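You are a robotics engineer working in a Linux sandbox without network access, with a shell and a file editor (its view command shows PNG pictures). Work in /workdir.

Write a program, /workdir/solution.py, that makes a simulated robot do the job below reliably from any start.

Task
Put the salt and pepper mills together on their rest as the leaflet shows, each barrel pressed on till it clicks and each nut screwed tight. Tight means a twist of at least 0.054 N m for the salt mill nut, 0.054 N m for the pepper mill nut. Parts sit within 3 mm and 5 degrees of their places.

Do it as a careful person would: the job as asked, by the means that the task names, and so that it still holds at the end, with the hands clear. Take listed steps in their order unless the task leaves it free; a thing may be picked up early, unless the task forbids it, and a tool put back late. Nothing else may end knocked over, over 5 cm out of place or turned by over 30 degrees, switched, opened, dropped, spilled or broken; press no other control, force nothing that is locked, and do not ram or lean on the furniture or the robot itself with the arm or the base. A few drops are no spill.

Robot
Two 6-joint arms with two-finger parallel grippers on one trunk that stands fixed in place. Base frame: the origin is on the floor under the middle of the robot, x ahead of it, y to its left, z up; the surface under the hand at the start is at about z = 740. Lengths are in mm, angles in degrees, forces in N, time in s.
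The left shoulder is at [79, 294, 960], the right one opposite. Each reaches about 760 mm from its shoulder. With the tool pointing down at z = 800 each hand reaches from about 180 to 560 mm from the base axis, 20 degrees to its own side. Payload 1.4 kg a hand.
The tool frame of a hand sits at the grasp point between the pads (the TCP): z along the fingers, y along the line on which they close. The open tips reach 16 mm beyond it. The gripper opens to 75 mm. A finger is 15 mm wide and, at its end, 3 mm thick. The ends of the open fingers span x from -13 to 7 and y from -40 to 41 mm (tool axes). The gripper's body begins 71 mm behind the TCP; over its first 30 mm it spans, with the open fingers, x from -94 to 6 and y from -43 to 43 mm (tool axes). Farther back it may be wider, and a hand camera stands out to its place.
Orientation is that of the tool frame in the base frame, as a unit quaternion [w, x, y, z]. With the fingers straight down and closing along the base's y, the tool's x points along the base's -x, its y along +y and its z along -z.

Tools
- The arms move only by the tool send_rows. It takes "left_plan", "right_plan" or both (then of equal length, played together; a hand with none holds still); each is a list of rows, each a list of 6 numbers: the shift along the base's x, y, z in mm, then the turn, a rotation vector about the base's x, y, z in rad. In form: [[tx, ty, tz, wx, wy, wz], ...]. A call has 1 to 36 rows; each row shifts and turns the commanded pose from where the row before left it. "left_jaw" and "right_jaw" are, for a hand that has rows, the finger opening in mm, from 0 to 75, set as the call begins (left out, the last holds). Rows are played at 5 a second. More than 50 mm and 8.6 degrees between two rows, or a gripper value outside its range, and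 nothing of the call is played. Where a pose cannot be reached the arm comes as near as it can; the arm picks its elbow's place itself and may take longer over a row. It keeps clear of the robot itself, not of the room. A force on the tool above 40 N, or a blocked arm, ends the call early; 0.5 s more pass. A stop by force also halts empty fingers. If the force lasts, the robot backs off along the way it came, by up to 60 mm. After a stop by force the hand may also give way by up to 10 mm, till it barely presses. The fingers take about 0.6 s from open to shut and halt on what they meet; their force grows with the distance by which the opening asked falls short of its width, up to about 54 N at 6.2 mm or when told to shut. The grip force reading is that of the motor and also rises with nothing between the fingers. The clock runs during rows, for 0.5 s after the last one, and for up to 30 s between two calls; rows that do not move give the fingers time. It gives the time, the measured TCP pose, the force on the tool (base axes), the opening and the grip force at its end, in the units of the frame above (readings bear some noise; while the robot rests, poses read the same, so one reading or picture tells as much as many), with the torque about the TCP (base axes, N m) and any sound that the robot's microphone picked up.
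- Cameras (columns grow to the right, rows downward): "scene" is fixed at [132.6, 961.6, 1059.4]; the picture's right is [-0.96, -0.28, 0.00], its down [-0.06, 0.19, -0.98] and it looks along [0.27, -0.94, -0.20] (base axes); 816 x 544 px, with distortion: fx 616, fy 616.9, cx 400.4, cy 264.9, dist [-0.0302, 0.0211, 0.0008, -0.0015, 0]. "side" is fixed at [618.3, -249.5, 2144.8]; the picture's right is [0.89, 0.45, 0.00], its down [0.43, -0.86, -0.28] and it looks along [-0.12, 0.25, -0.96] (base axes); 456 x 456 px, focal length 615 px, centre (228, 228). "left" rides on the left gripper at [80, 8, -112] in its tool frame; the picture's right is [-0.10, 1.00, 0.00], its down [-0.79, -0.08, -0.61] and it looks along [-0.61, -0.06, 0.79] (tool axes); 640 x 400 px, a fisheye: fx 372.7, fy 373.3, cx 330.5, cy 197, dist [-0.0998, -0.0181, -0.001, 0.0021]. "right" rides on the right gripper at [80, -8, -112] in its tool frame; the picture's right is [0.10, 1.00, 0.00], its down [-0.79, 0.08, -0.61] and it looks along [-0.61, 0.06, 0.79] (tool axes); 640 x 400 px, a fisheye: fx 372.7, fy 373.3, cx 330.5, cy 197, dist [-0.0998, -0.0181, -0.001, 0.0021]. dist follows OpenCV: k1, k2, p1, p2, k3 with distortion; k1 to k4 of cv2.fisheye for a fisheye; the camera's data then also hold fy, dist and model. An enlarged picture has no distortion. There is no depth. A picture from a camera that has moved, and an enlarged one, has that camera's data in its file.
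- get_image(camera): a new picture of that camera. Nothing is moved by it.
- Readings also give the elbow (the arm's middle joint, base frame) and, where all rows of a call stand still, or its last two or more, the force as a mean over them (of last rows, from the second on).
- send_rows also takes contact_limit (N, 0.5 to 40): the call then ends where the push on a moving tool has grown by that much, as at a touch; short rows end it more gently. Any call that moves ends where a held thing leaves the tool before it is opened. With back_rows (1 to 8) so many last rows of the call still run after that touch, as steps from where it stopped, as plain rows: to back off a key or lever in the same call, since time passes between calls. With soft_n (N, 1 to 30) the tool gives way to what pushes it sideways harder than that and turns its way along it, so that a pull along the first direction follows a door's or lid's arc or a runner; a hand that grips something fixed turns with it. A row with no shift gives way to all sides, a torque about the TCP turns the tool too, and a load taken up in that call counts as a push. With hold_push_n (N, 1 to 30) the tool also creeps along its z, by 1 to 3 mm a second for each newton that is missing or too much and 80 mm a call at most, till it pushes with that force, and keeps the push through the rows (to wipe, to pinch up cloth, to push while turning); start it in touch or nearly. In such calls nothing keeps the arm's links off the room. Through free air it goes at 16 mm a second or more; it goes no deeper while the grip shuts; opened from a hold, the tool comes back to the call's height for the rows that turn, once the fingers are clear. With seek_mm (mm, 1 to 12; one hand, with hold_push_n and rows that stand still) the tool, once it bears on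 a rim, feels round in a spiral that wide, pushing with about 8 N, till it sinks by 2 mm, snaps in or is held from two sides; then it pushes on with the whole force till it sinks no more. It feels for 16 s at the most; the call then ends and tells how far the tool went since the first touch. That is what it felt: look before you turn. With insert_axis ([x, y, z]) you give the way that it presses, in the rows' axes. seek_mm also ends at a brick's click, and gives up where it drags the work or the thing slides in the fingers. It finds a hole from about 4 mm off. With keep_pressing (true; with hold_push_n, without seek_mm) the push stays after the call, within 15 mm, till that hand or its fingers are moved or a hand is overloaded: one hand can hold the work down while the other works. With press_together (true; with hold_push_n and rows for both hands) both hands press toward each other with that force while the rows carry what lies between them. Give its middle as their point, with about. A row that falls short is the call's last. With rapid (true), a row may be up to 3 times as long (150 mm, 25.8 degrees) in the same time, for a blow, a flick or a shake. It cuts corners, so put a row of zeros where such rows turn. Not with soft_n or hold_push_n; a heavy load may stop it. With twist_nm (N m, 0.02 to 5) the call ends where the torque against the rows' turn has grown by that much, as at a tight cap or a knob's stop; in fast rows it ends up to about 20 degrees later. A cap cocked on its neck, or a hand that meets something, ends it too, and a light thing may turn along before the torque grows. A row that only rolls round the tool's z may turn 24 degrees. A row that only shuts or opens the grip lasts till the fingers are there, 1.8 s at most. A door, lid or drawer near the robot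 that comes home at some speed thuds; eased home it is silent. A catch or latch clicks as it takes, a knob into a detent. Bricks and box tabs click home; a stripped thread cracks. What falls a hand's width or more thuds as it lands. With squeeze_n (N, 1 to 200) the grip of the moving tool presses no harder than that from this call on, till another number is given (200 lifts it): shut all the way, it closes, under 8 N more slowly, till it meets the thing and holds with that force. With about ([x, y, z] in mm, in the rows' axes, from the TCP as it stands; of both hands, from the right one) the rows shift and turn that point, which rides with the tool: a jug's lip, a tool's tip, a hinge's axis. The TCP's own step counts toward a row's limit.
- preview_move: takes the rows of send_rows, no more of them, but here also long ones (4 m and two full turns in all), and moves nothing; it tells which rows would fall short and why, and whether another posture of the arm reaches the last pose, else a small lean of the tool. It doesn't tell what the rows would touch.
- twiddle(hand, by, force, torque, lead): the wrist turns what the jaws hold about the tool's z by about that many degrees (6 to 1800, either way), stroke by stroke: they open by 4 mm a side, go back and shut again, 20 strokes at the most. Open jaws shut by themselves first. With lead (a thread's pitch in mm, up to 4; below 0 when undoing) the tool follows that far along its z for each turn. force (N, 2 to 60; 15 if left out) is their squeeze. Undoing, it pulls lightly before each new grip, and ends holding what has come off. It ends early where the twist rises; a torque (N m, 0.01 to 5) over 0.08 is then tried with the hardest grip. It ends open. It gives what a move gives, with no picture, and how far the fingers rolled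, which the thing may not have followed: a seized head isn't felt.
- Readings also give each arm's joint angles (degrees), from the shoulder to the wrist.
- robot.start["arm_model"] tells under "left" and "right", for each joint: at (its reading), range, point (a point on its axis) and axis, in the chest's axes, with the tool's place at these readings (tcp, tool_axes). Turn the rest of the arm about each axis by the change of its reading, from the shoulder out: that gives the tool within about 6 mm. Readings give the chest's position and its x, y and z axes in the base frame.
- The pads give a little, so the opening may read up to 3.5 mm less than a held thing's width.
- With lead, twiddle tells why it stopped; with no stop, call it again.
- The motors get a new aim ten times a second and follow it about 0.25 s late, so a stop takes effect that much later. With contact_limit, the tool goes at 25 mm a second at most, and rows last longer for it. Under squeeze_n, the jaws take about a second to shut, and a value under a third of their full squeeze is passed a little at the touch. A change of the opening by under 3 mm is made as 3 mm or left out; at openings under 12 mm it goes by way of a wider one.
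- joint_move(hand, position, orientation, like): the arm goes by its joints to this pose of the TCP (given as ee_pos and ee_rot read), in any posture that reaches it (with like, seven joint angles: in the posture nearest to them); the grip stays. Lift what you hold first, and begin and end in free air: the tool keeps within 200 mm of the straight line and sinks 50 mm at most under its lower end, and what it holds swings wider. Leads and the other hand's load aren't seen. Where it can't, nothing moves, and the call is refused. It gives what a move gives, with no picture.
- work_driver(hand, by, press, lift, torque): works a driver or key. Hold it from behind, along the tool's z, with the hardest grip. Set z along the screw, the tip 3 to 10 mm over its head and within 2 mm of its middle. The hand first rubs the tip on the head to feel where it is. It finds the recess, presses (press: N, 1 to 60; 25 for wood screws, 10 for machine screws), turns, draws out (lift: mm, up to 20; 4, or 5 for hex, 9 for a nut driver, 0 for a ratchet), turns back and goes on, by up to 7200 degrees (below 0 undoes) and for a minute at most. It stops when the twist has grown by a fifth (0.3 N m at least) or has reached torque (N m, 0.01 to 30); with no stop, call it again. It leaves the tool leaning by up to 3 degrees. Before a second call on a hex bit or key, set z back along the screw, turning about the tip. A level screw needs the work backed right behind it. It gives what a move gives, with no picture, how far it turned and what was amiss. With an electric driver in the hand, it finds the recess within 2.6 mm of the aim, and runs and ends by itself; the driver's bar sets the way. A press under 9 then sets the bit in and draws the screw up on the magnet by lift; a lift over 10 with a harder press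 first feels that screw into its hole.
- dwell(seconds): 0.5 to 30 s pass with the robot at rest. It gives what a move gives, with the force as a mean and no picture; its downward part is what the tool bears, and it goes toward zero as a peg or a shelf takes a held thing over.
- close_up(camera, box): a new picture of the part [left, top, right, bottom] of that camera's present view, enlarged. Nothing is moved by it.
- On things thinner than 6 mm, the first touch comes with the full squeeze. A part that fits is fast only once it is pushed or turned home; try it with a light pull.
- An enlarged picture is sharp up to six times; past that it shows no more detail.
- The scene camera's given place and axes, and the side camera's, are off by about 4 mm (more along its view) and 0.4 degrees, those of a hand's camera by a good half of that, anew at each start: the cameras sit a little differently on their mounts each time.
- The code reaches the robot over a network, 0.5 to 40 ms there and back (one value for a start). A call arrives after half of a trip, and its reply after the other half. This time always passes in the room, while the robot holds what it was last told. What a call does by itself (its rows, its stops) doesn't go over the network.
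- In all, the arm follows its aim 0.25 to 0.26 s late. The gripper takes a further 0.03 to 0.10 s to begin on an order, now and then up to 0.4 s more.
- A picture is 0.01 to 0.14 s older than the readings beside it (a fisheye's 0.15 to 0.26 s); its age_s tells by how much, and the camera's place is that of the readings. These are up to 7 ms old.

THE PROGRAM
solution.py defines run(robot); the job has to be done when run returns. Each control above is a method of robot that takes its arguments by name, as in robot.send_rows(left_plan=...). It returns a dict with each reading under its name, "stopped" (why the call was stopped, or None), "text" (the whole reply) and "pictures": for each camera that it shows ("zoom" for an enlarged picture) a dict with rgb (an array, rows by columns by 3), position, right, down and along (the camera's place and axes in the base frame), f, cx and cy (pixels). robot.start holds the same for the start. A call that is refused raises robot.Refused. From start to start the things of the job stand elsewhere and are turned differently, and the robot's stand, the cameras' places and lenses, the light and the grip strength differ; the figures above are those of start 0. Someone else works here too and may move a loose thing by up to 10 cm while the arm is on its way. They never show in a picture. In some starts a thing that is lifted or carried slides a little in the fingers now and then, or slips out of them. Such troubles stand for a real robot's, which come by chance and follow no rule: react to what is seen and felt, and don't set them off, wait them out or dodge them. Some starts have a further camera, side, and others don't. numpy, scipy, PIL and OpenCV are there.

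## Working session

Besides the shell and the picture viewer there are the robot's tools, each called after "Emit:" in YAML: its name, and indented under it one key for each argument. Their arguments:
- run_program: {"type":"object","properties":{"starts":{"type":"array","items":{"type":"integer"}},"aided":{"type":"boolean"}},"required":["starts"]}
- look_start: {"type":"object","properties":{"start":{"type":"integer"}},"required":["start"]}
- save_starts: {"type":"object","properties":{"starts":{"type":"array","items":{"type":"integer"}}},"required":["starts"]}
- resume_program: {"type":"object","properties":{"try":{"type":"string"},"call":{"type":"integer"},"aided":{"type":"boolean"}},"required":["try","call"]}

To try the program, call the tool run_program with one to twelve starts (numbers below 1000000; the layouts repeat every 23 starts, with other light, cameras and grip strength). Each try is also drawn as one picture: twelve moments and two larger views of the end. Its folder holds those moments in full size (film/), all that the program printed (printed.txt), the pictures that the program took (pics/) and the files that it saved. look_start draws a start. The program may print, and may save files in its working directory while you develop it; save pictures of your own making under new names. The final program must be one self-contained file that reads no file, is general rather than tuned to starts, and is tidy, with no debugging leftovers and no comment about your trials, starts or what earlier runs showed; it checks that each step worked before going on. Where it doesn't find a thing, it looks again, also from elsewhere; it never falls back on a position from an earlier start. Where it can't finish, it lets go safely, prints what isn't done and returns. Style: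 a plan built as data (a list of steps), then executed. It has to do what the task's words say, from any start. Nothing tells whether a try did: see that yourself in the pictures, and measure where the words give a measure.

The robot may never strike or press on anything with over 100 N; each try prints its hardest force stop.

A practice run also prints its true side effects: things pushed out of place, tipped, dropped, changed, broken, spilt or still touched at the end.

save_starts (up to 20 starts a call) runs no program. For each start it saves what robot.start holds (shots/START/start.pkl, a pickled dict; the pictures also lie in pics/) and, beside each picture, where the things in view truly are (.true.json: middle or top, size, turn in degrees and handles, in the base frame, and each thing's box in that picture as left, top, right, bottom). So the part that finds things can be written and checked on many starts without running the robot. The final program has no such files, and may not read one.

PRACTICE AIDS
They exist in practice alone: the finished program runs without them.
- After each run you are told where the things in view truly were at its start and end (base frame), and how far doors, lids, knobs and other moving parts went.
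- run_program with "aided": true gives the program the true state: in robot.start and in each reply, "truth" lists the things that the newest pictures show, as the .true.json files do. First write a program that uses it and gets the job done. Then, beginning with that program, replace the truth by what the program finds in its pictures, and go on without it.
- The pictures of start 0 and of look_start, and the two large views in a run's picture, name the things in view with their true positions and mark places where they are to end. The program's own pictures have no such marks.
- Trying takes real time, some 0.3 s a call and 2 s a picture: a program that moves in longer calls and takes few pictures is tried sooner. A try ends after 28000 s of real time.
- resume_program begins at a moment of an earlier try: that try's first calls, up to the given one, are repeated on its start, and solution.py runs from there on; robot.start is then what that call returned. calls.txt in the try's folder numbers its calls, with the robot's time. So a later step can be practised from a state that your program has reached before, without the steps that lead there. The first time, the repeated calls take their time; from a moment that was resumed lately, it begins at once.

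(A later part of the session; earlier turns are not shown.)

```bash
cd /workdir && cat m/g_planner.py
```

```text
from f_scene import *


# ---------------------------------------------------------------- choosing grasps, places and paths

# Grasps by the lean of the hand and its bearing. The last leans hold the part with the very tips, to reach farther.
USUAL_LEANS, FAR_LEANS = np.r_[-150:151:6, 45:64:6], np.r_[45:61:1.5]
PITCHES, BEARINGS = np.meshgrid(np.r_[USUAL_LEANS, FAR_LEANS] * DEG, np.arange(36) * 10 * DEG, indexing='ij')
SHALLOW = np.repeat([0, 3.5], [len(USUAL_LEANS), len(FAR_LEANS)])[:, None]
GRASPS = tool_turn(BEARINGS, PITCHES) @ shift(*-GRIP_POINT) @ shift(z=-SHALLOW)
TURNS = spin(2, BEARINGS[0])
BODY_HULLS = [PALM_HULL, Hull(box_corners((-75, -30, -190), (-13, 30, -101))), Hull(box_corners((-20, -14, -136), (72, 14, -114)))]
CAMERA_CORNERS = box_corners((-13, -13, -23), (13, 13, 2))
LINK_BALLS = ((2, (0, 0, 0), 45), (2, (-60, 0, 60), 34), (2, (-60, 0, 130), 32), (2, (-60, 0, 190), 30),
              (3, (0, 0, 0), 38), (3, (-55, 0, 74), 40), (3, (0, 0, 74), 38))
SHELF_FRONT, SHELF_TOP, UPPER_ARM_RADIUS = 174, 900, 54
DETOUR = 7.0
WISHED_STOPS = ((330, 0), (450, 0), (560, 0), (330, 200), (330, -200), (470, 230), (470, -230))
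BEARINGS_LYING = (-90, -45, 0, 45, 90)
BARREL_GRIP, SIDE_GRIP, BACK_OFF = 79, 12, 55

# A place for a part: its pose, the motions that the hand also makes there, the things that the fingers
# may come close to, and what the rest of the way costs for each of the TURNS of the part.
Place = namedtuple('Place', 'pose motions beside onward')


def grasps(kind):
    """The poses of a hand that holds the part, in the part's axes."""
    return shift(z=np.where(np.abs(PITCHES) < 91 * DEG, *PARTS[kind].grips)) @ GRASPS


def origin_of(part):
    return Place(part.keyed_pose, [shift(z=HOVER)], [part.parent] if part.parent else [], None)


def short_of(value, wanted, scale):
    return (np.maximum(wanted - value, 0) / scale) ** 2


def cheapest(turned_costs, place):
    return (turned_costs + place.onward[:, None, None, None]).min(0)


def skins(things):
    return np.concatenate([np.empty((0, 3))] + [carry(thing.pose, thing.shape.skin) for thing in things])


def link_balls(arm, q):
    frames = links(arm.side, q)
    return [(carry(arm.hand.stand() @ frames[k], np.array([centre], float)), radius) for k, centre, radius in LINK_BALLS]


def hand_corners(arm, opening):
    """The corners of the fingers, and those of the rest of the hand."""
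    finger = np.concatenate([hull.corners for hull in FINGER_HULLS]) + [0, opening / 2, 0]
    body = [hull.corners for hull in BODY_HULLS] + [carry(arm.camera.local, CAMERA_CORNERS)]
    return np.r_[finger, finger * [1, -1, 1]], np.concatenate(body)


def wires(hulls, step):
    """Points on the lines between the corners of each hull, one for each cell of this size."""
    lines = [polyline(ends, step / 3).points for corners in hulls for ends in itertools.combinations(corners, 2)]
    points = np.concatenate([*hulls, *lines])
    return points[np.unique(np.round(points / step), axis=0, return_index=True)[1]]


FINGER_WIRES = wires([hull.corners * [1, sign, 1] + [0, 30 * sign, 0] for hull in FINGER_HULLS for sign in (1, -1)], 14)
BODY_WIRES = wires([hull.corners + 10 * np.sign(hull.corners - hull.corners.mean(0)) for hull in BODY_HULLS], 20)
BALL = unit(np.delete(grid(*[[-1, 0, 1]] * 3), 13, axis=0))


def gaps(arm, T, q, opening, points, off_fingers=True):
    """For each pose, the least distance from the arm to the points; off_fingers marks those that count for the fingers."""
    local = carry(inverse(T), points)
    near = ((local - [-10, 0, -85]) ** 2).sum(-1) < 150 ** 2
    X = local[near]
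    beside = np.c_[X[:, 0], np.abs(X[:, 1]) - opening / 2, X[:, 2]]
    to_fingers = np.where(np.broadcast_to(off_fingers, near.shape)[near], np.minimum(*(hull.distance(beside) for hull in FINGER_HULLS)), 99)
    to_body = [hull.distance(X) for hull in BODY_HULLS + [Hull(carry(arm.camera.local, CAMERA_CORNERS))]]
    gap = np.full(near.shape, 50.0)
    gap[near] = np.min([to_fingers] + to_body, axis=0)
    gap, high = gap.min(1, initial=50), points[points[:, 2] > TABLE + 45]
    for centres, radius in link_balls(arm, q):
        gap = np.minimum(gap, cdist(centres[:, 0], high).min(1, initial=999) - radius)
    return gap


def own_gaps(arm, q, corners):
    """For each set of joint angles, the least distance from the hand's corners to the trunk's shelf and to the upper arm."""
    frames = links(arm.side, q)
    x, _, z = np.moveaxis(carry(frames[-1], corners), -1, 0)
    from_shoulder = carry(inverse(frames[1]) @ frames[-1], corners)
    to_arm = np.linalg.norm(from_shoulder - np.clip(from_shoulder, 0, UPPER_ARM * UP), axis=-1) - UPPER_ARM_RADIUS
    return np.minimum(np.maximum(x - SHELF_FRONT, z - SHELF_TOP), to_arm).min(1)


class Planner:
    def __init__(self, scene, arms):
        self.scene, self.arms = scene, arms
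        self.floor, self.span = 920.0, (-450.0, 450.0)
        self.strangers = np.empty((0, 3))
        self.latest, self.shunned, self.ignored = [], [], []

    def shun_latest(self):
        """Makes postures like that of the latest route's end dearer, since they led to trouble."""
        self.shunned += self.latest

    def take_stock(self):
        """Opens the space over the table once all parts are found, and notes what else stands there."""
        known, busy = skins(self.scene.things), self.scene.busy
        busy[cdist(TABLE_CELLS[:, :2], known[:, :2]).min(1) < 28] = 0
        cells = TABLE_CELLS[np.isfinite(busy) & (busy > BARE) & (TABLE_CELLS[:, :2] % 20 == 0).all(1)]
        self.strangers = np.concatenate([cells + height * UP for height in (20, 60)])
        self.floor, self.span = TABLE, (min(-450, known[:, 1].min() - 70), max(450, known[:, 1].max() + 70))

    def obstacles(self, arm, now=False):
        """The things, and points on the other arm: where it is now, or else where it will be."""
        other, points = arm.other, []
        for T in [other.hand.pose] if now else other.stations:
            points += [carry(T, np.r_[FINGER_WIRES, BODY_WIRES, carry(other.camera.local, CAMERA_CORNERS)])]
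            points += [centre + radius * BALL for centre, radius in link_balls(other, other.hand.readings_for(T)[0])]
        return [thing for thing in self.scene.things if thing not in [arm.held, *self.ignored]], np.concatenate(points)

    def clearance(self, arm, T, q, opening, beside=(), absent=(), now=False):
        """For each pose, the least distance to any thing, the table, the robot or the limits of the free space."""
        things, other_arm = self.obstacles(arm, now)
        far = np.r_[skins(thing for thing in things if thing not in [*beside, *absent]), other_arm]
        points = np.r_[far, skins(thing for thing in things if thing in beside and thing not in absent)]
        gap = gaps(arm, T, q, opening, points, np.arange(len(points)) < len(far))
        fingers, body = hand_corners(arm, opening)
        _, y, z = np.moveaxis(np.concatenate([carry(T, fingers) + 7 * UP, carry(T, body)], 1), -1, 0)
        limits = np.min([z - self.floor, y - self.span[0], self.span[1] - y], axis=(0, 2))
        return np.min([gap, limits, own_gaps(arm, q, np.r_[fingers, body])], axis=0)

    def room(self, arm, T, opening, absent=()):
        return self.clearance(arm, T[None], arm.hand.readings_for(T[None])[0], opening, absent=absent)[0]

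    def roomiest(self, arm, T, width, absent=()):
        """The opening that keeps the fingers farthest both from a part of this width and from all else."""
        openings = np.minimum(width + np.array([14, 22, 30]), 75)
        return min(openings, key=lambda opening: np.exp((width - opening) / 8) + np.exp(-self.room(arm, T, opening, absent) / 4))

    def strain(self, arm, T, opening, beside=(), absent=(), sight=None):
        """A cost for each pose of the hand, infinite where it cannot go; sight is a point that it should see."""
        q, room = arm.hand.readings_for(T)
        cost = np.full(len(T), np.inf)
        able = np.flatnonzero((room > 2 * DEG) & (carry(T, np.concatenate(hand_corners(arm, opening)))[..., 2].min(1) > self.floor - 5))
        if not len(able):
            return cost
        gap = self.clearance(arm, T[able], q[able], opening, beside, absent)
        able, gap = able[gap > 1.5], gap[gap > 1.5]
        T, q = T[able], q[able]
        cost[able] = short_of(room[able], 12 * DEG, 5 * DEG) + short_of(gap, 16, 4.5) + (q[:, 5] / 2.2) ** 2 + (q[:, 4] - np.pi / 2) ** 2
        cost[able] += 2 * (gaps(arm, T, q, opening, self.strangers, False) < 8)
        for posture in (posture for other, posture in self.shunned if other is arm):
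            cost[able] += 4 * np.exp(-((q - posture) ** 2).sum(1) / (28 * DEG) ** 2)
        if sight is not None:
            things, other_arm = self.obstacles(arm)
            points = np.r_[skins(thing for thing in things if thing not in [*beside, *absent]), other_arm]
            eyes = (T @ arm.camera.local)[:, :3, 3]
            for part in (0.2, 0.4, 0.55, 0.7, 0.82):
                cost[able] += 1.4 * (cdist(eyes + part * (sight - eyes), points).min(1, initial=99) < 15)
        return cost

    def strain_at(self, arm, part, place, T):
        """The cost of each pose of a hand that takes the part from the place or brings it there."""
        opening = min(75, PARTS[part.kind].width + 14)
        cost = self.strain(arm, T, opening, [part, *place.beside], [part], carry(place.pose, part.shape.centre[None])[0])
        for motion in place.motions:
            able = np.isfinite(cost)
            cost[able] = np.maximum(cost[able], self.strain(arm, motion @ T[able], opening, [part, *place.beside], [part]))
        return cost + ((np.arccos(np.clip(-T[:, 2, 2], -1, 1)) - 20 * DEG) / (35 * DEG)) ** 2

    def grasp_costs(self, part, place):
        """The cost of each grasp by each arm, with the part at the place."""
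        T = (place.pose @ grasps(part.kind)).reshape(-1, 4, 4)
        costs = np.full((2, len(T)), np.inf)
        sound = np.isfinite(self.grasp_faults(part)).ravel()
        costs[:, sound] = [self.strain_at(arm, part, place, T[sound]) for arm in self.arms]
        return costs.reshape(2, *PITCHES.shape)

    @staticmethod
    def grasp_faults(part):
        """The cost of each grasp as such: the part has to stay off the palm and in sight, and its lugs or corners off the pads."""
        held = inverse(grasps(part.kind)[:, 0])
        gap = np.min([hull.distance(carry(held, part.shape.skin)).min(1) for hull in BODY_HULLS], axis=0)
        bottom = held[:, :3, 3] - camera_mount('left')[:3, 3]
        cost = np.where(gap > 5, short_of(np.arctan2(-bottom[:, 0], bottom[:, 2]), 14 * DEG, 4 * DEG), np.inf)[:, None] + 2 * SHALLOW + 0 * BEARINGS
        if part.kind == 'ring':
            aside = np.abs(wrap(BEARINGS, np.pi))
            cost = cost + np.where(aside < 45 * DEG, (aside / (35 * DEG)) ** 2, 2 * DETOUR)
        return cost + (part.kind == 'shaft') * (wrap(BEARINGS, np.pi / 2) / (17 * DEG)) ** 2

    def free_places(self, part, poses=None):
        """Places on the bare table where the part can be set down on its way: in these poses, or else upright or lying."""
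        others = skins(thing for thing in self.scene.things if thing is not part)
        taken, shape, places = cKDTree(np.r_[others, TABLE_CELLS[self.scene.busy > BARE]][:, :2]), part.shape, []
        if poses is None:
            lying_down = part.kind in ('shaft', 'barrel') or tilt(part.pose) > 25 * DEG
            poses = [spin(2, bearing * DEG) @ T for T in shape.restings if lying_down and abs(T[2, 2]) < 0.2 for bearing in BEARINGS_LYING]
            poses += shape.restings[:part.kind != 'shaft']
        for T in poses:
            spine = carry(T, np.linspace(0, shape.height, 5)[:, None] * UP)
            room = taken.query((TABLE_CELLS[:, None] + spine)[..., :2])[0].min(1) - shape.radius
            for wish in WISHED_STOPS if room.max() > 16 else []:
                merit = np.where(room > 16, 1.5 * np.minimum(room, 55) - np.linalg.norm(TABLE_CELLS[:, :2] - wish, axis=1), -np.inf)
                places.append(Place(shift(*TABLE_CELLS[merit.argmax()]) @ T, [shift(z=HOVER)], [], np.zeros(len(TURNS))))
        return places

    def turned_costs(self, part, place):
        """The cost of each grasp by each arm, for each of the TURNS of the part at the place."""
        costs = self.grasp_costs(part, place).astype(np.float32)
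        return np.stack([np.roll(costs, -k, axis=-1) for k in range(len(TURNS))])

    def detours(self, part, goal):
        """The stops where the part may be taken anew, and for each grasp what the way on from it then costs."""
        faults, stops = self.grasp_faults(part), self.free_places(part)
        onward, tables = cheapest(self.turned_costs(part, goal), goal), [self.turned_costs(part, stop) for stop in stops]
        for _ in range(3):
            stops = [stop._replace(onward=(costs + faults + onward).min((1, 2, 3)) + DETOUR) for stop, costs in zip(stops, tables)]
            onward = np.min([onward] + [cheapest(costs, stop) for stop, costs in zip(stops, tables)], axis=0)
        return stops, onward

    def plan(self, part, origin, goal=None):
        """The arm and the grasp, if there are any, for the next leg of the part's way to the goal, or else to any free place."""
        first = self.grasp_costs(part, origin) + self.grasp_faults(part)
        ends = [goal] if goal else self.free_places(part)
        total = first + np.min([cheapest(self.turned_costs(part, end), end) for end in ends], axis=0, initial=np.inf)
        if goal and total.min() > DETOUR + 5:
            total = first + self.detours(part, goal)[1]
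        if not np.isfinite(total.min()):
            return None, None
        which, *grasp = np.unravel_index(total.argmin(), total.shape)
        note('plan', part, self.arms[which], grasp, first[which][tuple(grasp)], total.min())
        return self.arms[which], grasps(part.kind)[tuple(grasp)]

    def blockers(self, part, origin, goal, loose):
        """Those of the loose things that are in the way of the grasp that would be best without them, the worst first."""
        self.ignored = loose
        arm, grasp = self.plan(part, origin, goal)
        self.ignored = []
        if arm is None:
            return []
        T = shift(z=np.array([0, HOVER])) @ origin.pose @ grasp
        gap = {thing: gaps(arm, T, arm.hand.readings_for(T)[0], PARTS[part.kind].width + 14, skins([thing])).min() for thing in loose}
        return sorted((thing for thing in loose if gap[thing] < 5), key=gap.get)

    def best_turn(self, arm, place):
        """The least cost of going on by way of the place with the part as it sits in the hand, and its pose there."""
        part = arm.held
        poses = place.pose @ TURNS @ spin(2, -part.key)
        costs, able = place.onward.astype(float), np.isfinite(place.onward)
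        if able.any():
            costs[able] += self.strain_at(arm, part, place, poses[able] @ inverse(part.local))
        return costs.min(), place, poses[costs.argmin()]

    def choose_place(self, arm, goal):
        """Where the held part goes next, to the goal or to a stop, and its pose there."""
        options = [self.best_turn(arm, goal)]
        if options[0][0] > DETOUR + 5:
            options += [self.best_turn(arm, stop) for stop in self.detours(arm.held, goal)[0]]
        cost, place, T = min(options, key=lambda option: option[0])
        note('place', cost, place is goal, T[:3, 3])
        if not np.isfinite(cost):
            raise Trouble(f'the {arm.held.kind} cannot be brought anywhere as it is held')
        return place, T

    def presser(self, barrel, upright, beside):
        """The arm and the grasp, by the barrel's top, that give way least when they push it down.

        The pads hold it upright only along the line on which they close, so that should be the way it leans.
        """
        options = shift(z=BARREL_GRIP) @ tool_turn(*grid(BEARINGS[0], np.arange(-6, 55, 6) * DEG).T)
        unheld = np.cross((upright @ options)[:, :3, 1], barrel.pose[:3, 2])[:, 2]
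        best = (np.inf, None, None)
        for arm in self.arms:
            places = (upright, barrel.pose, shift(z=HOVER) @ barrel.pose)
            costs = np.max([self.strain(arm, T @ options, 75, beside, sight=barrel.centre) for T in places], axis=0)
            for k in np.flatnonzero(np.isfinite(costs)):
                give = (rises(arm.side, arm.hand.readings_for(upright @ options[k])[0], GRIP_POINT) ** 2 / STIFFNESS).sum()
                best = min(best, (costs[k] + 3 * give + (unheld[k] / (2 * DEG)) ** 2, arm, options[k]), key=lambda option: option[0])
        if best[1] is None:
            raise Trouble('no hand reaches the top of the barrel')
        return best[1:]

    def stroke(self, arm, nut, beside, longest):
        """The merit, the first pose and the angle of the longest easy stroke in which the arm turns the nut clockwise."""
        place = Place(shift(*nut.pose[:3, 3]), [shift(z=25)], beside, None)
        usable = np.isfinite(self.grasp_faults(nut)[:, 0]) & (np.abs(PITCHES[:, 0] - 15 * DEG) < 40 * DEG) & (SHALLOW[:, 0] == 0)
        T = place.pose @ grasps('nut')[usable]
        costs = self.strain_at(arm, nut, place, T.reshape(-1, 4, 4)).reshape(T.shape[:2]) + self.grasp_faults(nut)[usable]
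        steps = np.arange(round(longest / (10 * DEG)) + 1)
        merits = (steps[:, None, None] - 2 * np.maximum.accumulate([np.roll(costs, k, axis=-1) for k in steps]))[3:]
        count, *grasp = np.unravel_index(merits.argmax(), merits.shape)
        return merits.max(), T[tuple(grasp)], (count + 3) * 10 * DEG

    def side_grips(self, arm, head, beside):
        """The easiest poses, with their costs, in which the arm holds the head from the side."""
        yaws, pitches = np.meshgrid(BEARINGS[0, ::2], np.arange(60, 103, 6) * DEG, indexing='ij')
        T = shift(*head.pose[:3, 3] + SIDE_GRIP * UP) @ tool_turn(yaws, pitches) @ shift(*-GRIP_POINT)
        costs = np.maximum(*(self.strain(arm, T.reshape(-1, 4, 4) @ shift(z=-back), 75, beside) for back in (0, BACK_OFF)))
        costs = costs.reshape(yaws.shape) + ((pitches - 92 * DEG) / (18 * DEG)) ** 2
        return [(costs[k].min(), T[k, costs[k].argmin()]) for k in np.argsort(costs.min(1))[:6]]

    def side_views(self, arm, nut, _):
        """Poses, with their costs, from which the arm sees the nut from the side."""
        bearing = np.arctan2(*(nut.centre - shoulder(arm.side))[1::-1])
        return [self.vantage(arm, nut.pose[:3, 3], 310, bearing + aside * DEG, 50 * DEG) for aside in (-35, 0, 35)]

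    def two_hands(self, stations, part, nut, beside, longest):
        """The arm that helps, with its pose, and the arm that turns the nut, with its first pose and its stroke.

        stations gives the poses in which an arm can help at the part.
        """
        options = []
        for helper, turner in (self.arms, self.arms[::-1]):
            for cost, station in stations(helper, part, beside):
                if np.isfinite(cost):
                    with helper.stationed([station]):
                        merit, T, angle = self.stroke(turner, nut, beside, longest)
                    options.append((merit - 2 * cost, helper, station, turner, T, angle))
        merit, *choice = max(options, key=lambda option: option[0], default=[-np.inf])
        if not np.isfinite(merit):
            raise Hopeless('the hands cannot work at the nut together')
        note('stroke', choice, merit)
        return choice

    def vantage(self, arm, point, distance, yaw, pitch, across=None):
        """The cost and the pose of a hand whose camera sees the point from about this distance and direction.

        With across, another camera's line of sight, it looks across that line rather than along the yaw.
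        """
        options = grid(np.arange(-125, 126, 12.5) * DEG, np.arange(-18, 55, 8) * DEG, distance + np.array([0, 50, 110, 180]))
        ahead = arm.camera.local[:3, 3] + options[:, 2:] * [-np.sin(23 * DEG), 0, np.cos(23 * DEG)]
        T = shift(*point) @ tool_turn(options[:, 0], options[:, 1]) @ shift(*-ahead.T)
        cost = (((options - [yaw, pitch, distance]) / [25 * DEG if across is None else np.pi, 15 * DEG, 70]) ** 2).sum(1)
        if across is not None:
            cost += (unit(point - (T @ arm.camera.local)[:, :3, 3]) @ unit(across) / 0.35) ** 2
        cost += self.strain(arm, T, 75, sight=point)
        able = np.isfinite(cost)
        if able.any():
            cost[able] += short_of(self.clearance(arm, T[able], arm.hand.readings_for(T[able])[0], 75), 30 if across is None else 48, 8)
        return cost.min(), T[cost.argmin()]

    @staticmethod
    def way_up(arm, T, level, back):
        """Joint angles that draw the hand back along its fingers and raise it to the level, drawing in and leaning no more than it must."""
        q, room = arm.hand.readings_for(T @ shift(z=-back))
        T, corners = (T @ shift(z=-back), [q]) if back and room > 0 else (T, [])
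        inward = unit((shoulder(arm.side) - T[:3, 3]) * [1, 1, 0])
        options = grid(np.arange(-40, 241, 20.0), np.arange(0, 51, 10) * DEG)
        options = options[np.argsort(np.abs(options[:, 0]) + 150 * options[:, 1])]
        poses = shift(*(T[:3, 3] + options[:, :1] * inward).T)
        poses[:, :3, :3] = Rotation.from_rotvec(options[:, 1:] * np.cross(UP, inward)).as_matrix() @ T[:3, :3]
        for rise in np.linspace(0, level - T[2, 3], max(0, int((level - T[2, 3]) / 45) + 2))[1:] if level > T[2, 3] else []:
            q, room = arm.hand.readings_for(shift(z=rise) @ poses)
            corners.append(q[(room > 4 * DEG).argmax()])
        return corners

    def route(self, arm, goal, opening):
        """Joint angles along a path to the goal that keeps well clear of everything, and the pace that is safe at each."""
        options, self.latest = [], [(arm, arm.hand.readings_for(goal)[0])]
        things, other_arm = self.obstacles(arm, now=True)
        for level, back in [(830, 0), (890, 0), *itertools.product((0, 945, 1000, 1055), (0, 30, 100))]:
            corners = [*self.way_up(arm, arm.hand.pose, level, back), *self.way_up(arm, goal, level, back)[::-1], arm.joints(goal)]
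            along, angles_at = joint_path(arm.side, np.array([arm.hand.q, *corners]))
            marks = crowded_ends(along[-1], int(along[-1] / 9) + 12)
            q = angles_at(marks)
            first, last = arm.hand.bend(q[0]), arm.hand.bend(q[-1])
            T = arm.hand.stand() @ forward(arm.side, q + first + np.outer(marks / marks[-1], last - first))
            gap = self.clearance(arm, T, q, opening, now=True)
            if arm.held:
                held, shape = T @ arm.held.local, arm.held.shape
                gap = np.minimum(gap, shape.distance(carry(inverse(held), np.r_[skins(things), other_arm])).min(1))
                gap = np.minimum(gap, carry(held, shape.skin)[..., 2].min(1) - TABLE)
            if gap.min() > min(3, gap[0] - 2.5, gap[-1] - 2.5):
                straying = 3 + 0.03 * np.minimum(np.minimum(marks, marks[::-1]), 150)
                risk = sum(60 * zone.max() for zone in np.array_split(np.exp(-gap / straying), 5))
                crossing = (gaps(arm, T, q, opening, self.strangers) < 20).mean()
                options.append((along[-1] / 350 + risk + 8 * crossing, q[1:], np.clip(0.7 * gap, 5, 32)))
        if not options:
            raise NoPath(f'no free path is found for the {arm.side} arm')
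        return min(options, key=lambda option: option[0])[1:]
```

```bash
cd /workdir && cat m/e_arm.py
```

```text
from d_belief import *


# ---------------------------------------------------------------- one arm: its moves and its pictures

GRIP_POINT = np.array([-1.0, 0, 8])
WIDE_BOX = [180, 0, 480, 300]


def parking(side):
    return shift(250, -370 * SIDES[side], 990) @ tool_turn(0, 0)


def joint_path(side, corners):
    """How far along a path through these joint angles each of them lies, and a function that gives the angles at any distance."""
    dense = np.concatenate([np.linspace(a, b, 12, endpoint=False) for a, b in itertools.pairwise(corners)] + [corners[-1:]])
    T = forward(side, dense)
    moves = np.linalg.norm(np.diff(T[:, :3, 3], axis=0), axis=1)
    turns = Rotation.from_matrix(T[1:, :3, :3] @ np.swapaxes(T[:-1, :3, :3], 1, 2)).magnitude()
    along = np.r_[0, np.cumsum(np.maximum(moves, 330 * np.maximum(turns, np.abs(np.diff(dense, axis=0)).max(1))) + 1e-6)]
    return along[::12], lambda marks: np.transpose([np.interp(marks, along, joint) for joint in dense.T])


def crowded_ends(length, count):
    """Distances from 0 to the length that lie closest together at both ends."""
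    return length * (1 - np.cos(np.linspace(0, np.pi, count))) / 2


def paced(side, corners, pace):
    """Rows of joint angles along a path through the corners. They keep to the pace at each corner, and change it gently."""
    along, angles_at = joint_path(side, corners)
    marks = crowded_ends(along[-1], 150)
    limits = np.r_[0, np.interp(marks[1:-1], along, np.broadcast_to(pace, len(along))), 0]
    speeds = np.sqrt((limits ** 2 + 0.65 * np.max(pace) * np.abs(marks[:, None] - marks)).min(1))
    times = np.r_[0, np.cumsum(2 * np.diff(marks) / (speeds[1:] + speeds[:-1]))]
    return angles_at(np.interp(np.linspace(0, times[-1], max(3, int(times[-1]) + 2))[1:], times, marks))


class Arm:
    """An arm is sent to its aim (joint angles) plus a trim, which makes up for its sag and friction.

    Its stations are the poses that it will take, which the other arm has to keep clear of.
    """

    def __init__(self, robot, belief, side):
        self.robot, self.side, self.reply, self.other = robot, side, robot.start, None
        self.hand = Hand(belief, side, joint_readings(side, robot.start))
        self.aim, self.trim, self.sent = self.hand.q, np.zeros(6), forward(side, self.hand.q)
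        self.lens = robot.start['pictures'][side]
        self.eye = carry(inverse(self.sent), self.lens['position'][None])
        mount = pose(self.eye[0], camera_mount(side)[:3, :3])
        self.camera = Frame(belief, self.hand, mount, spread(2.3, 2.3, 2.3, 0.3, 0.3, 0.3))
        self.held, self.jaw, self.clicked = None, 75.0, False
        self.stations, self.parked = [parking(side)], False

    @property
    def opening(self):
        return self.reply[f'{self.side}_opening']

    @property
    def wrench(self):
        force = self.reply.get(f'{self.side}_mean force', self.reply[f'{self.side}_force'])
        return np.r_[force, 1000 * np.array(self.reply[f'{self.side}_moment'])]

    @contextmanager
    def stationed(self, poses):
        self.stations = poses
        try:
            yield
        finally:
            self.stations = [parking(self.side)]

    def read(self, reply):
        """Takes in the readings of an arm that was at rest, or was stopped."""
        self.reply, q = reply, joint_readings(self.side, reply)
        if np.abs(q - self.hand.q).max() > 0.04 * DEG:
            self.hand.follow([q])

    def play(self, path, jaw=None, **options):
        """Plays joint angles, one row each, and takes in the readings."""
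        if jaw is not None:
            self.jaw = options[f'{self.side}_jaw'] = float(np.clip(jaw, 0, 75))
        for part in np.array_split(np.array(path), (len(path) + 35) // 36):
            poses = [self.sent, *forward(self.side, part + self.trim)]
            rows = [step_between(a, b).round(6).tolist() for a, b in itertools.pairwise(poses)]
            self.reply = self.robot.send_rows(**{f'{self.side}_plan': rows}, **options)
            self.aim, self.sent, self.parked = part[-1], poses[-1], False
            self.clicked |= bool(re.search('heard.*(click|snap)', self.reply['text']))
            self.other.read(self.reply)
            if self.reply['stopped'] or 'out of reach' in self.reply['text']:
                self.fell_short()
            else:
                self.hand.follow(part - part[-1] + joint_readings(self.side, self.reply))

    def fell_short(self):
        """After a move that ended early, the pose that is read becomes the commanded one. Only a small shortfall is no trouble."""
        side, reply = self.side, self.reply
        self.read(reply)
        short = step_between(self.sent, forward(side, self.hand.q))
        self.aim, self.trim, self.sent = self.hand.q, np.zeros(6), forward(side, self.hand.q)
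        if reply['stopped']:
            raise (Slip if 'left the tool' in reply['stopped'] else Trouble)(f"the {side} arm was stopped: {reply['stopped']}")
        position, orientation, like = (np.array(reply[f'{side}_{name}']).tolist() for name in ('ee_pos', 'ee_rot', 'joint angles'))
        with suppress(self.robot.Refused):
            self.read(self.robot.joint_move(hand=side, position=position, orientation=orientation, like=like))
        if np.linalg.norm(short[:3]) > 8 or np.linalg.norm(short[3:]) > 4 * DEG:
            raise Trouble(f'a pose was out of the reach of the {side} arm')

    def hold(self, rows, **options):
        self.play([self.aim] * rows, **options)

    def open(self, jaw):
        for _ in range(3):
            with suppress(Slip):
                self.hold(3, jaw=jaw)
            if self.opening > self.jaw - 5:
                return
        raise Trouble(f'the fingers of the {self.side} hand do not open')

    def relax(self, still=0, **options):
        """Takes the push off the hand where it is."""
        self.move([self.hand.q], 20, still, **options)

    def shut(self, squeeze):
        self.relax(4, jaw=0, squeeze_n=squeeze)
        for _ in range(3):
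            if self.reply[f'{self.side}_grip_force'] < 3:
                self.hold(2)

    def has(self, part):
        """Whether the fingers are as far apart as they are round this part."""
        return max(PARTS[part.kind].width - 8, 2.5) < self.opening < 2 * max(part.shape.bands)[0] + 2

    def rebase(self, part=0.8, wanted=None):
        """Trims by a part of the lag behind the aim, or behind the wanted angles; the next move makes up for it."""
        trim = np.clip(self.trim + part * ((self.aim if wanted is None else wanted) - self.hand.q), -2 * DEG, 2 * DEG)
        self.trim, self.aim = trim, self.aim + self.trim - trim

    def drop_trim(self):
        self.aim, self.trim = self.aim + self.trim, np.zeros(6)

    def reaches(self, T):
        return self.hand.readings_for(T)[1] > 2 * DEG

    def joints(self, T, push=0.0, point=GRIP_POINT):
        """The joint angles to ask for so that the hand has the pose while it pushes straight down at the point."""
        q, room = self.hand.readings_for(T)
        if room < 0:
            raise Trouble(f'a pose is beyond the reach of the {self.side} arm')
        return q - push * rises(self.side, q, point) / STIFFNESS if push else q

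    def move(self, corners, pace=32, still=2, **options):
        """Goes through the corners. Pictures are a little late, so the last rows stand still."""
        self.play([*paced(self.side, np.array([self.aim, *corners]), pace), *[corners[-1]] * still], **options)

    def glide(self, T, pace=12, **options):
        """Moves the hand along a straight line."""
        start = self.hand.pose
        count = int(np.linalg.norm(T[:3, 3] - start[:3, 3]) / 15) + 1
        self.move([self.joints(between(start, T, (k + 1) / count)) for k in range(count)], pace, 1, **options)

    def miss(self, T, point=GRIP_POINT):
        """How far a point of the hand is from where the pose would put it."""
        return (carry(self.hand.pose, point[None]) - carry(T, point[None]))[0]

    def settle(self, T, point=GRIP_POINT, tolerance=1.1):
        """Works the hand onto a pose in free air, against the friction of its joints. It gives up where it rests on something."""
        for _ in range(5):
            if np.linalg.norm(self.miss(T, point)) < tolerance or self.wrench[2] > 4:
                return
            self.rebase()
            self.play([self.joints(T)])

    def picture(self, points=None):
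        """An enlarged picture that holds the points, or a wide one. An outstretched arm is slow to come to rest."""
        if self.hand.q[2] < 36 * DEG:
            self.hold(2)
        box = WIDE_BOX
        if points is not None:
            seen = carry(inverse(self.camera.pose), points)
            flat = np.clip(seen[:, :2] / np.maximum(seen[:, 2:], 10), (-0.9, -0.6), (0.9, 0.4))
            half = max(0.55 * np.ptp(flat, axis=0).max(), 50 / max(seen[:, 2].mean(), 100), 0.15)
            middle = (flat.min(0) + flat.max(0)) / 2
            middle[1] = max(middle[1], half - 0.62)
            lens = self.lens
            K = np.array([[lens['f'], 0, lens['cx']], [0, lens['fy'], lens['cy']], [0, 0, 1]])
            corners = cv2.fisheye.distortPoints((middle + half * grid([-1, 1], [-1, 1]))[None], K, lens['dist'])[0]
            box = [corners[:2, 0].mean(), corners[::2, 1].mean(), corners[2:, 0].mean(), corners[1::2, 1].mean()]
            box = np.clip(np.round(box), 0, [640, 400] * 2).astype(int).tolist()
        for _ in range(2):
            picture = self.robot.close_up(camera=self.side, box=box)['pictures']['zoom']
            if np.linalg.norm(carry(forward(self.side, self.hand.q), self.eye) - picture['position']) < 2:
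                break
            self.hold(2)
        return View(picture)
```

```bash
cd /workdir && cat m/f_scene.py
```

```text
from e_arm import *


# ---------------------------------------------------------------- the things on the table

TEMPLATES = {kind: Template(shape) for kind, shape in SHAPES.items() if kind != 'fingers'}
TABLE_CELLS = grid(np.arange(180, 840, 10.0), np.arange(-640, 641, 10.0), [TABLE])
KEY_STEP = 0.5 * DEG
BARE, FARTHEST = 0.035, 725
HIDDEN, GONE, THERE, MOVED = range(4)
COUNTS = {'holder': 1, **{kind: 2 for kind in PARTS}}
USUAL_RESTINGS = [(kind, SHAPES[kind].restings[kind == 'barrel']) for kind in COUNTS if kind != 'shaft']
LIKELY = {'rest': 0.6, 'holder': 0.62, 'barrel': 0.5}
WARMTH = {'shaft': 3, 'ring': 4}
Sighting = namedtuple('Sighting', 'kind pose centre support evidence')


def lying(shape, T, shift_mm, turn_deg):
    """The covariance, in its own axes, of a thing that rests on the table in about this pose. A short one may rock on its side."""
    level = inverse(T) @ shift(*T[:3, 3])
    turn_deg *= 1 if tilt(T) > 0.1 else 0.5
    rocking = (abs(T[2, 2]) < 0.9 and shape.height < 40) * turned(shift(*shape.centre), spread(0.7, 0.7, 0, 5, 5, 0))
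    return turned(level, spread(shift_mm, shift_mm, 0.2, 0.15, 0.15, turn_deg)) + rocking


def within_reach(point):
    return any(np.linalg.norm((point - shoulder(side))[:2]) < FARTHEST for side in SIDES)


class Thing(Frame):
    """A thing with its pose. Its doubt is how it may have been displaced since it was last seen."""

    def __init__(self, belief):
        super().__init__(belief, None, np.eye(4), np.zeros((6, 6)))
        self.tones = []

    def become(self, kind, parent, local, covariance, doubt):
        self.kind, self.shape, self.doubt = kind, SHAPES[kind], doubt
        self.reset(parent, local, covariance)
        self.supports = []
        self.forget_key()

    def forget_key(self):
        self.votes, self.key_felt = np.zeros(round((self.shape.key_period or KEY_STEP) / KEY_STEP)), False

    @property
    def key(self):
        """The angle of its slots, lugs or square in its own axes."""
        return self.votes.argmax() * KEY_STEP

    def feel_key(self, direction):
        """Takes in that a flat of the thing faces in this direction."""
        x, y, _ = direction @ self.pose[:3, :3]
        self.votes = 1.0 * (np.arange(len(self.votes)) == round(np.arctan2(y, x) / KEY_STEP) % len(self.votes))
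        self.key_felt = True

    @property
    def tone(self):
        tones, weights = np.transpose([(0, 1e-6), *self.tones])
        return np.average(tones, weights=weights)

    @property
    def keyed_pose(self):
        return self.pose @ spin(2, self.key)

    @property
    def centre(self):
        return carry(self.pose, self.shape.centre[None])[0]

    @property
    def corners(self):
        return carry(self.pose, self.shape.corners)

    def edges(self, T):
        return self.shape.edges(inverse(T)[:3, 3], self.key if self.votes.any() else None)


class Scene:
    """All things found so far, and the looking that finds and follows them."""

    def __init__(self, belief, arms):
        self.belief, self.arms = belief, arms
        self.things, self.lost, self.decoys, self.spare = [], [], [], Thing(self.belief)
        self.busy, self.sorting = np.full(len(TABLE_CELLS), np.inf), True

    def of_kind(self, kind):
        return [thing for thing in self.things if thing.kind == kind]

    def add(self, kind, parent, local, covariance, doubt):
        """A thing of this kind has been found: one that was lost, or else a new one."""
        thing = next((thing for thing in self.lost if thing.kind == kind), None) or Thing(self.belief)
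        if thing in self.lost:
            self.lost.remove(thing)
        thing.become(kind, parent, local, covariance, doubt)
        self.things.append(thing)
        return thing

    def lose(self, thing):
        """The thing is no longer where it was last seen."""
        thing.hang_on(None)
        self.things.remove(thing)
        self.lost.append(thing)

    def unhidden(self, arm, view, thing):
        """A function that keeps those of a thing's edges that neither a hand nor another thing hides."""
        to_camera = inverse(arm.camera.pose)
        hands = [(other, inverse(to_camera @ other.hand.pose)) for other in self.arms if thing.kind != 'fingers'
                 and (other is arm or np.linalg.norm(other.hand.pose[:3, 3] - thing.centre) < 200)]
        sight = unit(thing.centre - arm.camera.pose[:3, 3])
        others = [(other.shape, inverse(to_camera @ other.pose)) for other in self.things if other is not thing
                  and np.linalg.norm(np.cross(other.centre - thing.centre, sight))
                  < np.linalg.norm(other.shape.corners[-1] - other.shape.centre) + np.linalg.norm(thing.shape.corners[-1] - thing.shape.centre)]

        def keep(T, edges):
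            seen = carry(T, edges.points)
            shown = view.holds(view.project(seen))
            for other, back in hands:
                shown &= ~hand_hides(back[:3, 3], carry(back, seen), other.opening, 0.7 if other is arm else 1.2)
            for shape, back in others:
                if shown.any():
                    shown[shown] = ~shape.hides(back[:3, 3], carry(back, seen[shown]))
            return pick_edges(edges, shown)

        return keep

    def measure(self, arm, view, thing, doubt=0.0, least_shown=0.0):
        """The fit of a thing in the view, or None if too little of it shows."""
        T, H = thing.seen_from(arm.camera)
        if not view.holds(view.project(carry(T, thing.shape.skin))).any():
            return None
        keep, whole = self.unhidden(arm, view, thing), thing.edges(T)
        points = keep(T, whole).points
        if len(points) < max(25, least_shown * len(whole.points)):
            return None
        covariance = H @ self.belief.covariance @ H.T + model_error(T, points) + doubt
        return fit(view, T, covariance, lambda T: keep(T, thing.edges(T)))

    def observe(self, arm, view, thing, least_shown=0.15, doubt=1):
        """Takes in what the view shows of a thing, and tells whether it is HIDDEN, GONE, THERE or MOVED a little.

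        doubt scales how far from its believed pose the thing is also looked for.
        """
        found = self.measure(arm, view, thing, 0.0, least_shown)
        if found is None:
            return HIDDEN
        displaced = self.measure(arm, view, thing, doubt ** 2 * thing.doubt) if doubt else None
        moved = displaced is not None and displaced.support > found.support + (0.07 if found.surprise < 20 else -0.03)
        found = displaced if moved else found
        thing.supports.append(found.support)
        note('observe', arm, view, thing, found, moved)
        if found.support < (0.33 + 0.05 * doubt if moved else 0.28):
            return GONE
        if moved:
            thing.loosen(doubt ** 2 * thing.doubt)
        softened = np.linalg.inv(np.eye(6) + found.information @ model_error(found.pose, found.points))
        self.belief.update(thing.seen_from(arm.camera)[1], softened @ found.information, softened @ found.pull)
        if thing.shape.round and self.sorting and found.support > 0.4:
            self.read_tone(arm, view, thing)
        if thing.shape.key_period and not thing.key_felt:
            self.read_key(arm, view, thing, found.pose)
        return MOVED if moved else THERE

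    def read_key(self, arm, view, thing, T):
        """Votes on the angle of a thing's key.

        An edge counts as much as a turn would move it across itself, and a view as much as it has one clear answer.
        """
        keep, eye, votes = self.unhidden(arm, view, thing), inverse(T)[:3, 3], np.zeros(len(thing.votes))
        near, pixels_a_mm = T @ spin(2, np.arange(-6, 6) * KEY_STEP), view.f / T[2, 3]
        for k in range(6, len(votes), 12):
            edges = keep(T, thing.shape.key_edges(eye, k * KEY_STEP))
            if len(edges.points):
                relief, stroke = view.relief(moved_edges(near, edges))
                way = unit(view.project(carry(near @ spin(2, 0.01), edges.points)) - view.project(carry(near, edges.points)))
                weight = np.linalg.norm(stroke, axis=-1) / pixels_a_mm * (1 - (way * unit(stroke)).sum(-1) ** 2)
                votes[k - 6:k + 6] = (relief * weight).sum(1) / (weight.sum(1) + 10)
        votes = gaussian_filter1d(votes, 1.2, mode='wrap') - gaussian_filter1d(votes, 16, mode='wrap')
        rival = np.roll(votes, -votes.argmax())[16:-16].max() / max(votes.max(), 1e-6)
        clear = np.clip(2 * (1 - rival), 0.1, 1)
        thing.votes = (1 - 0.3 * clear) * thing.votes + clear * np.maximum(votes, 0) * min(1, pixels_a_mm / 6) ** 2
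        note('key', view, thing, T, 100 * votes)

    def read_tone(self, arm, view, thing):
        """Notes how pale the thing's wall is beside what it stands on, which is high for the salt mill's parts.

        Its ceramic burrs are warmer in hue than the steel ones, its other parts cooler than wood and brass.
        """
        T = inverse(arm.camera.pose) @ thing.pose
        wall, facing = thing.shape.wall(inverse(T)[:3, 3])
        shown = self.unhidden(arm, view, thing)(T, wall).points
        floor = carry(thing.parent.pose, thing.parent.shape.corners)[:, 2].max() if thing.parent else TABLE
        radius = np.linalg.norm((carry(thing.pose, thing.shape.skin) - thing.centre)[:, :2], axis=1).max()
        around = carry(inverse(arm.camera.pose), arc((*thing.centre[:2], floor), radius + 11, 2.0).points)
        around = around[view.holds(view.project(around))]
        if len(shown) > 20 and len(around) > 20:
            red, green, blue = np.transpose([np.median(sample(view.image, view.project(X)), axis=0) for X in (carry(T, shown), around)])
            own, beside = np.log(green) + WARMTH.get(thing.kind, -6) * (red - blue) / (red + blue)
            thing.tones.append((own - beside, facing ** 2 * len(shown) / len(wall.points) * min(view.f / T[2, 3], 4)))

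    def look(self, arms, *things, frame=None, doubt=1):
        """Takes a close picture of the things with each arm, and tells for each thing whether it is HIDDEN, GONE or THERE.

        Where one picture moves a thing, the pictures before it are taken in once more.
        """
        frame = np.concatenate([thing.corners for thing in things]) if frame is None else frame
        views, answers = [(arm, arm.picture(frame)) for arm in arms], []
        for (arm, view), rest in itertools.product(views, set(self.of_kind('rest')) - set(things)):
            self.observe(arm, view, rest, doubt=min(doubt, 1))
        for thing in things:
            seen = []
            for k, (arm, view) in enumerate(views):
                seen.append(self.observe(arm, view, thing, doubt=doubt))
                for earlier in views[:k] if seen[-1] == MOVED else []:
                    self.observe(*earlier, thing, doubt=0)
            answers.append(min(max(seen), THERE))
        return answers

    def see_fingers(self, arm):
        """Places the camera on its hand by where it sees the open fingers."""
        self.spare.become('fingers', arm.hand, np.eye(4), spread(0.1, 0.1, 0.1, 0.05, 0.05, 0.05), 0.0)
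        self.observe(arm, arm.picture(self.spare.corners), self.spare)

    def sightings(self, arm, view, restings, hint=None):
        """What the view seems to show besides the known things, best first; with a hint, only what is near it."""
        camera, mount, found = arm.camera.pose, arm.camera.local, []
        cells = grid(*(np.arange(4.0, size, 8) for size in view.size[::-1]))[:, ::-1]
        open_view = ~hand_hides(mount[:3, 3], carry(mount, 300 * view.rays(cells)), arm.opening, 3).reshape(view.size[1] // 8, -1)
        low, high = (hint.centre - 30, hint.centre + 30) if hint else (TABLE_CELLS[0], TABLE_CELLS[-1])

        def spots(step):
            places = grid(np.arange(low[0], high[0], step), np.arange(low[1], high[1], step), [TABLE + 10])
            seen = carry(inverse(camera), places)
            pixels = view.project(seen)
            shown = view.holds(pixels, 10) & (seen[:, 2] < 600)
            columns, rows = (pixels[shown] // 8).astype(int).T
            return places[shown][open_view[rows, columns], :2]

        def guesses(kind, resting):
            """A nut on its side mirrors the table and shows little outline, so each spot of its size is tried at all bearings."""
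            if kind == 'nut' and abs(resting[2, 2]) < 0.5:
                return [(kind, T @ turn @ resting) for _, T in guesses(kind, np.eye(4)) for turn in spin(2, np.arange(0, 360, 20) * DEG)]
            best = detect(view, camera, open_view, TEMPLATES[kind], resting, spots, self.floor, 2 if hint else 5)
            return [(kind, T) for score, T in best if score > 0.33]

        hinted = [(hint.kind, self.laid(hint.kind, hint.pose))] if hint else []
        for kind, T in itertools.chain(hinted, *(guesses(*way) for way in restings)):
            shape = SHAPES[kind]
            self.spare.become(kind, None, T, lying(shape, T, 1.5, 2), 0.0)
            if shape.round and not within_reach(self.spare.centre) or self.explained(self.spare.centre, camera[:3, 3]):
                continue
            good = self.measure(arm, view, self.spare, 0.0, 0.65)
            if good and good.support > 0.36:
                T, length = camera @ good.pose, np.sqrt(len(good.points) * getattr(shape, 'step', 2.0))
                found.append(Sighting(kind, T, carry(T, shape.centre[None])[0], good.support, (good.support - 0.25) * length))
        return sorted(found, key=lambda sighting: -sighting.evidence)

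    def explained(self, point, eye):
        """Whether a known thing is at the point or in front of it."""
        ray = point + unit(eye - point) * np.arange(0, 200, 4.0)[:, None]
        return any(thing.shape.distance(carry(inverse(thing.pose), ray)).min() < 2 for thing in self.things + self.decoys)

    def scan(self, arm, restings, least=0.0):
        """Looks from where the arm is for things that lie in one of these ways, and adds those that fit at least so well."""
        view, kinds = arm.picture(), {kind for kind, _ in restings}
        others = set(COUNTS if self.sorting else PARTS) - kinds if 'rest' not in kinds else []
        rivals = restings + [usual for usual in USUAL_RESTINGS if usual[0] in others]
        for thing in sorted(self.things, key=lambda thing: -len(thing.shape.skin)):
            self.observe(arm, view, thing, 0.6, doubt=int(not thing.shape.round))
        self.map_table(arm, view)
        tried = []
        for hint in self.sightings(arm, view, restings):
            shape, centre = SHAPES[hint.kind], hint.centre
            if hint.support < LIKELY.get(hint.kind, 0.42) or self.explained(centre, arm.camera.pose[:3, 3]) \
                    or any(np.linalg.norm(centre - other) < 15 for other in tried):
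                continue
            tried.append(centre)
            close = arm.picture(carry(hint.pose, shape.corners))
            best = self.sightings(arm, close, rivals, hint)
            note('inspect', hint, best, close)
            on_print = not self.sorting and self.busy[cdist(TABLE_CELLS, [centre]).argmin()] > BARE
            if best and best[0].kind in kinds and best[0].support > max(least, 0.65 * on_print, LIKELY.get(best[0].kind, 0.42)):
                shape, T = SHAPES[best[0].kind], self.laid(best[0].kind, best[0].pose)
                thing = self.add(best[0].kind, None, T, lying(shape, T, 6, 3), lying(shape, T, 8, 6))
                self.observe(arm, close, thing)
                if thing.kind == 'holder':
                    self.find_shafts(arm, thing)
                if least:
                    return

    def floor(self, places):
        """The height of what a thing at each place would lie on: the table or, if it has fallen there, the rest or the holder."""
        heights = np.full(len(places), TABLE)
        for block in [] if self.sorting else self.of_kind('rest') + self.of_kind('holder'):
            inside = block.shape.distance(carry(inverse(block.pose), np.c_[places[:, :2], np.full(len(places), TABLE + 5)])) < 0
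            heights[inside] = TABLE + block.shape.corners[-1, 2]
        return heights

    def laid(self, kind, T):
        """The pose nearest to T in which a thing of this kind lies at rest."""
        shape = SHAPES[kind]
        resting = min(shape.restings, key=lambda R: abs(tilt(R) - tilt(T)))
        centre = carry(T, shape.centre[None])[0]
        bearing = np.arctan2(T[1, 2], T[0, 2]) if abs(resting[2, 2]) < 0.999 else heading(T @ inverse(resting))
        level = shift(*centre[:2], self.floor(centre[None])[0]) @ spin(2, bearing) @ resting
        return level @ spin(2, heading(inverse(level) @ T))

    def find_shafts(self, arm, holder):
        """Looks into both sockets of the holder."""
        self.things = [thing for thing in self.things if thing.parent is not holder]
        for x in (-32, 32):
            shaft = self.add('shaft', holder, shift(x, 0, 13), spread(0.5, 0.5, 0.3, 1, 1, 0), spread(1, 1, 1, 2, 2, 0))
            self.observe(arm, arm.picture(shaft.corners), shaft)
        for shaft in sorted(self.of_kind('shaft'), key=lambda shaft: np.inf if shaft.parent is not holder else sum(shaft.supports))[:-2]:
            self.things.remove(shaft)

    def map_table(self, arm, view):
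        """Keeps, for each cell of the table, the least contrast that any view showed round it."""
        seen, mount = carry(inverse(arm.camera.pose), TABLE_CELLS), arm.camera.local
        pixels = view.project(seen)
        shown = view.holds(pixels, 12) & (seen[:, 2] < 600) & ~hand_hides(mount[:3, 3], carry(mount, seen), arm.opening, 6)
        contrast = cv2.dilate(cv2.blur(view.contrast, (3, 3)), np.ones((21, 21), np.uint8))
        columns, rows = pixels[shown].astype(int).T
        self.busy[shown] = np.minimum(self.busy[shown], contrast[rows, columns])
```

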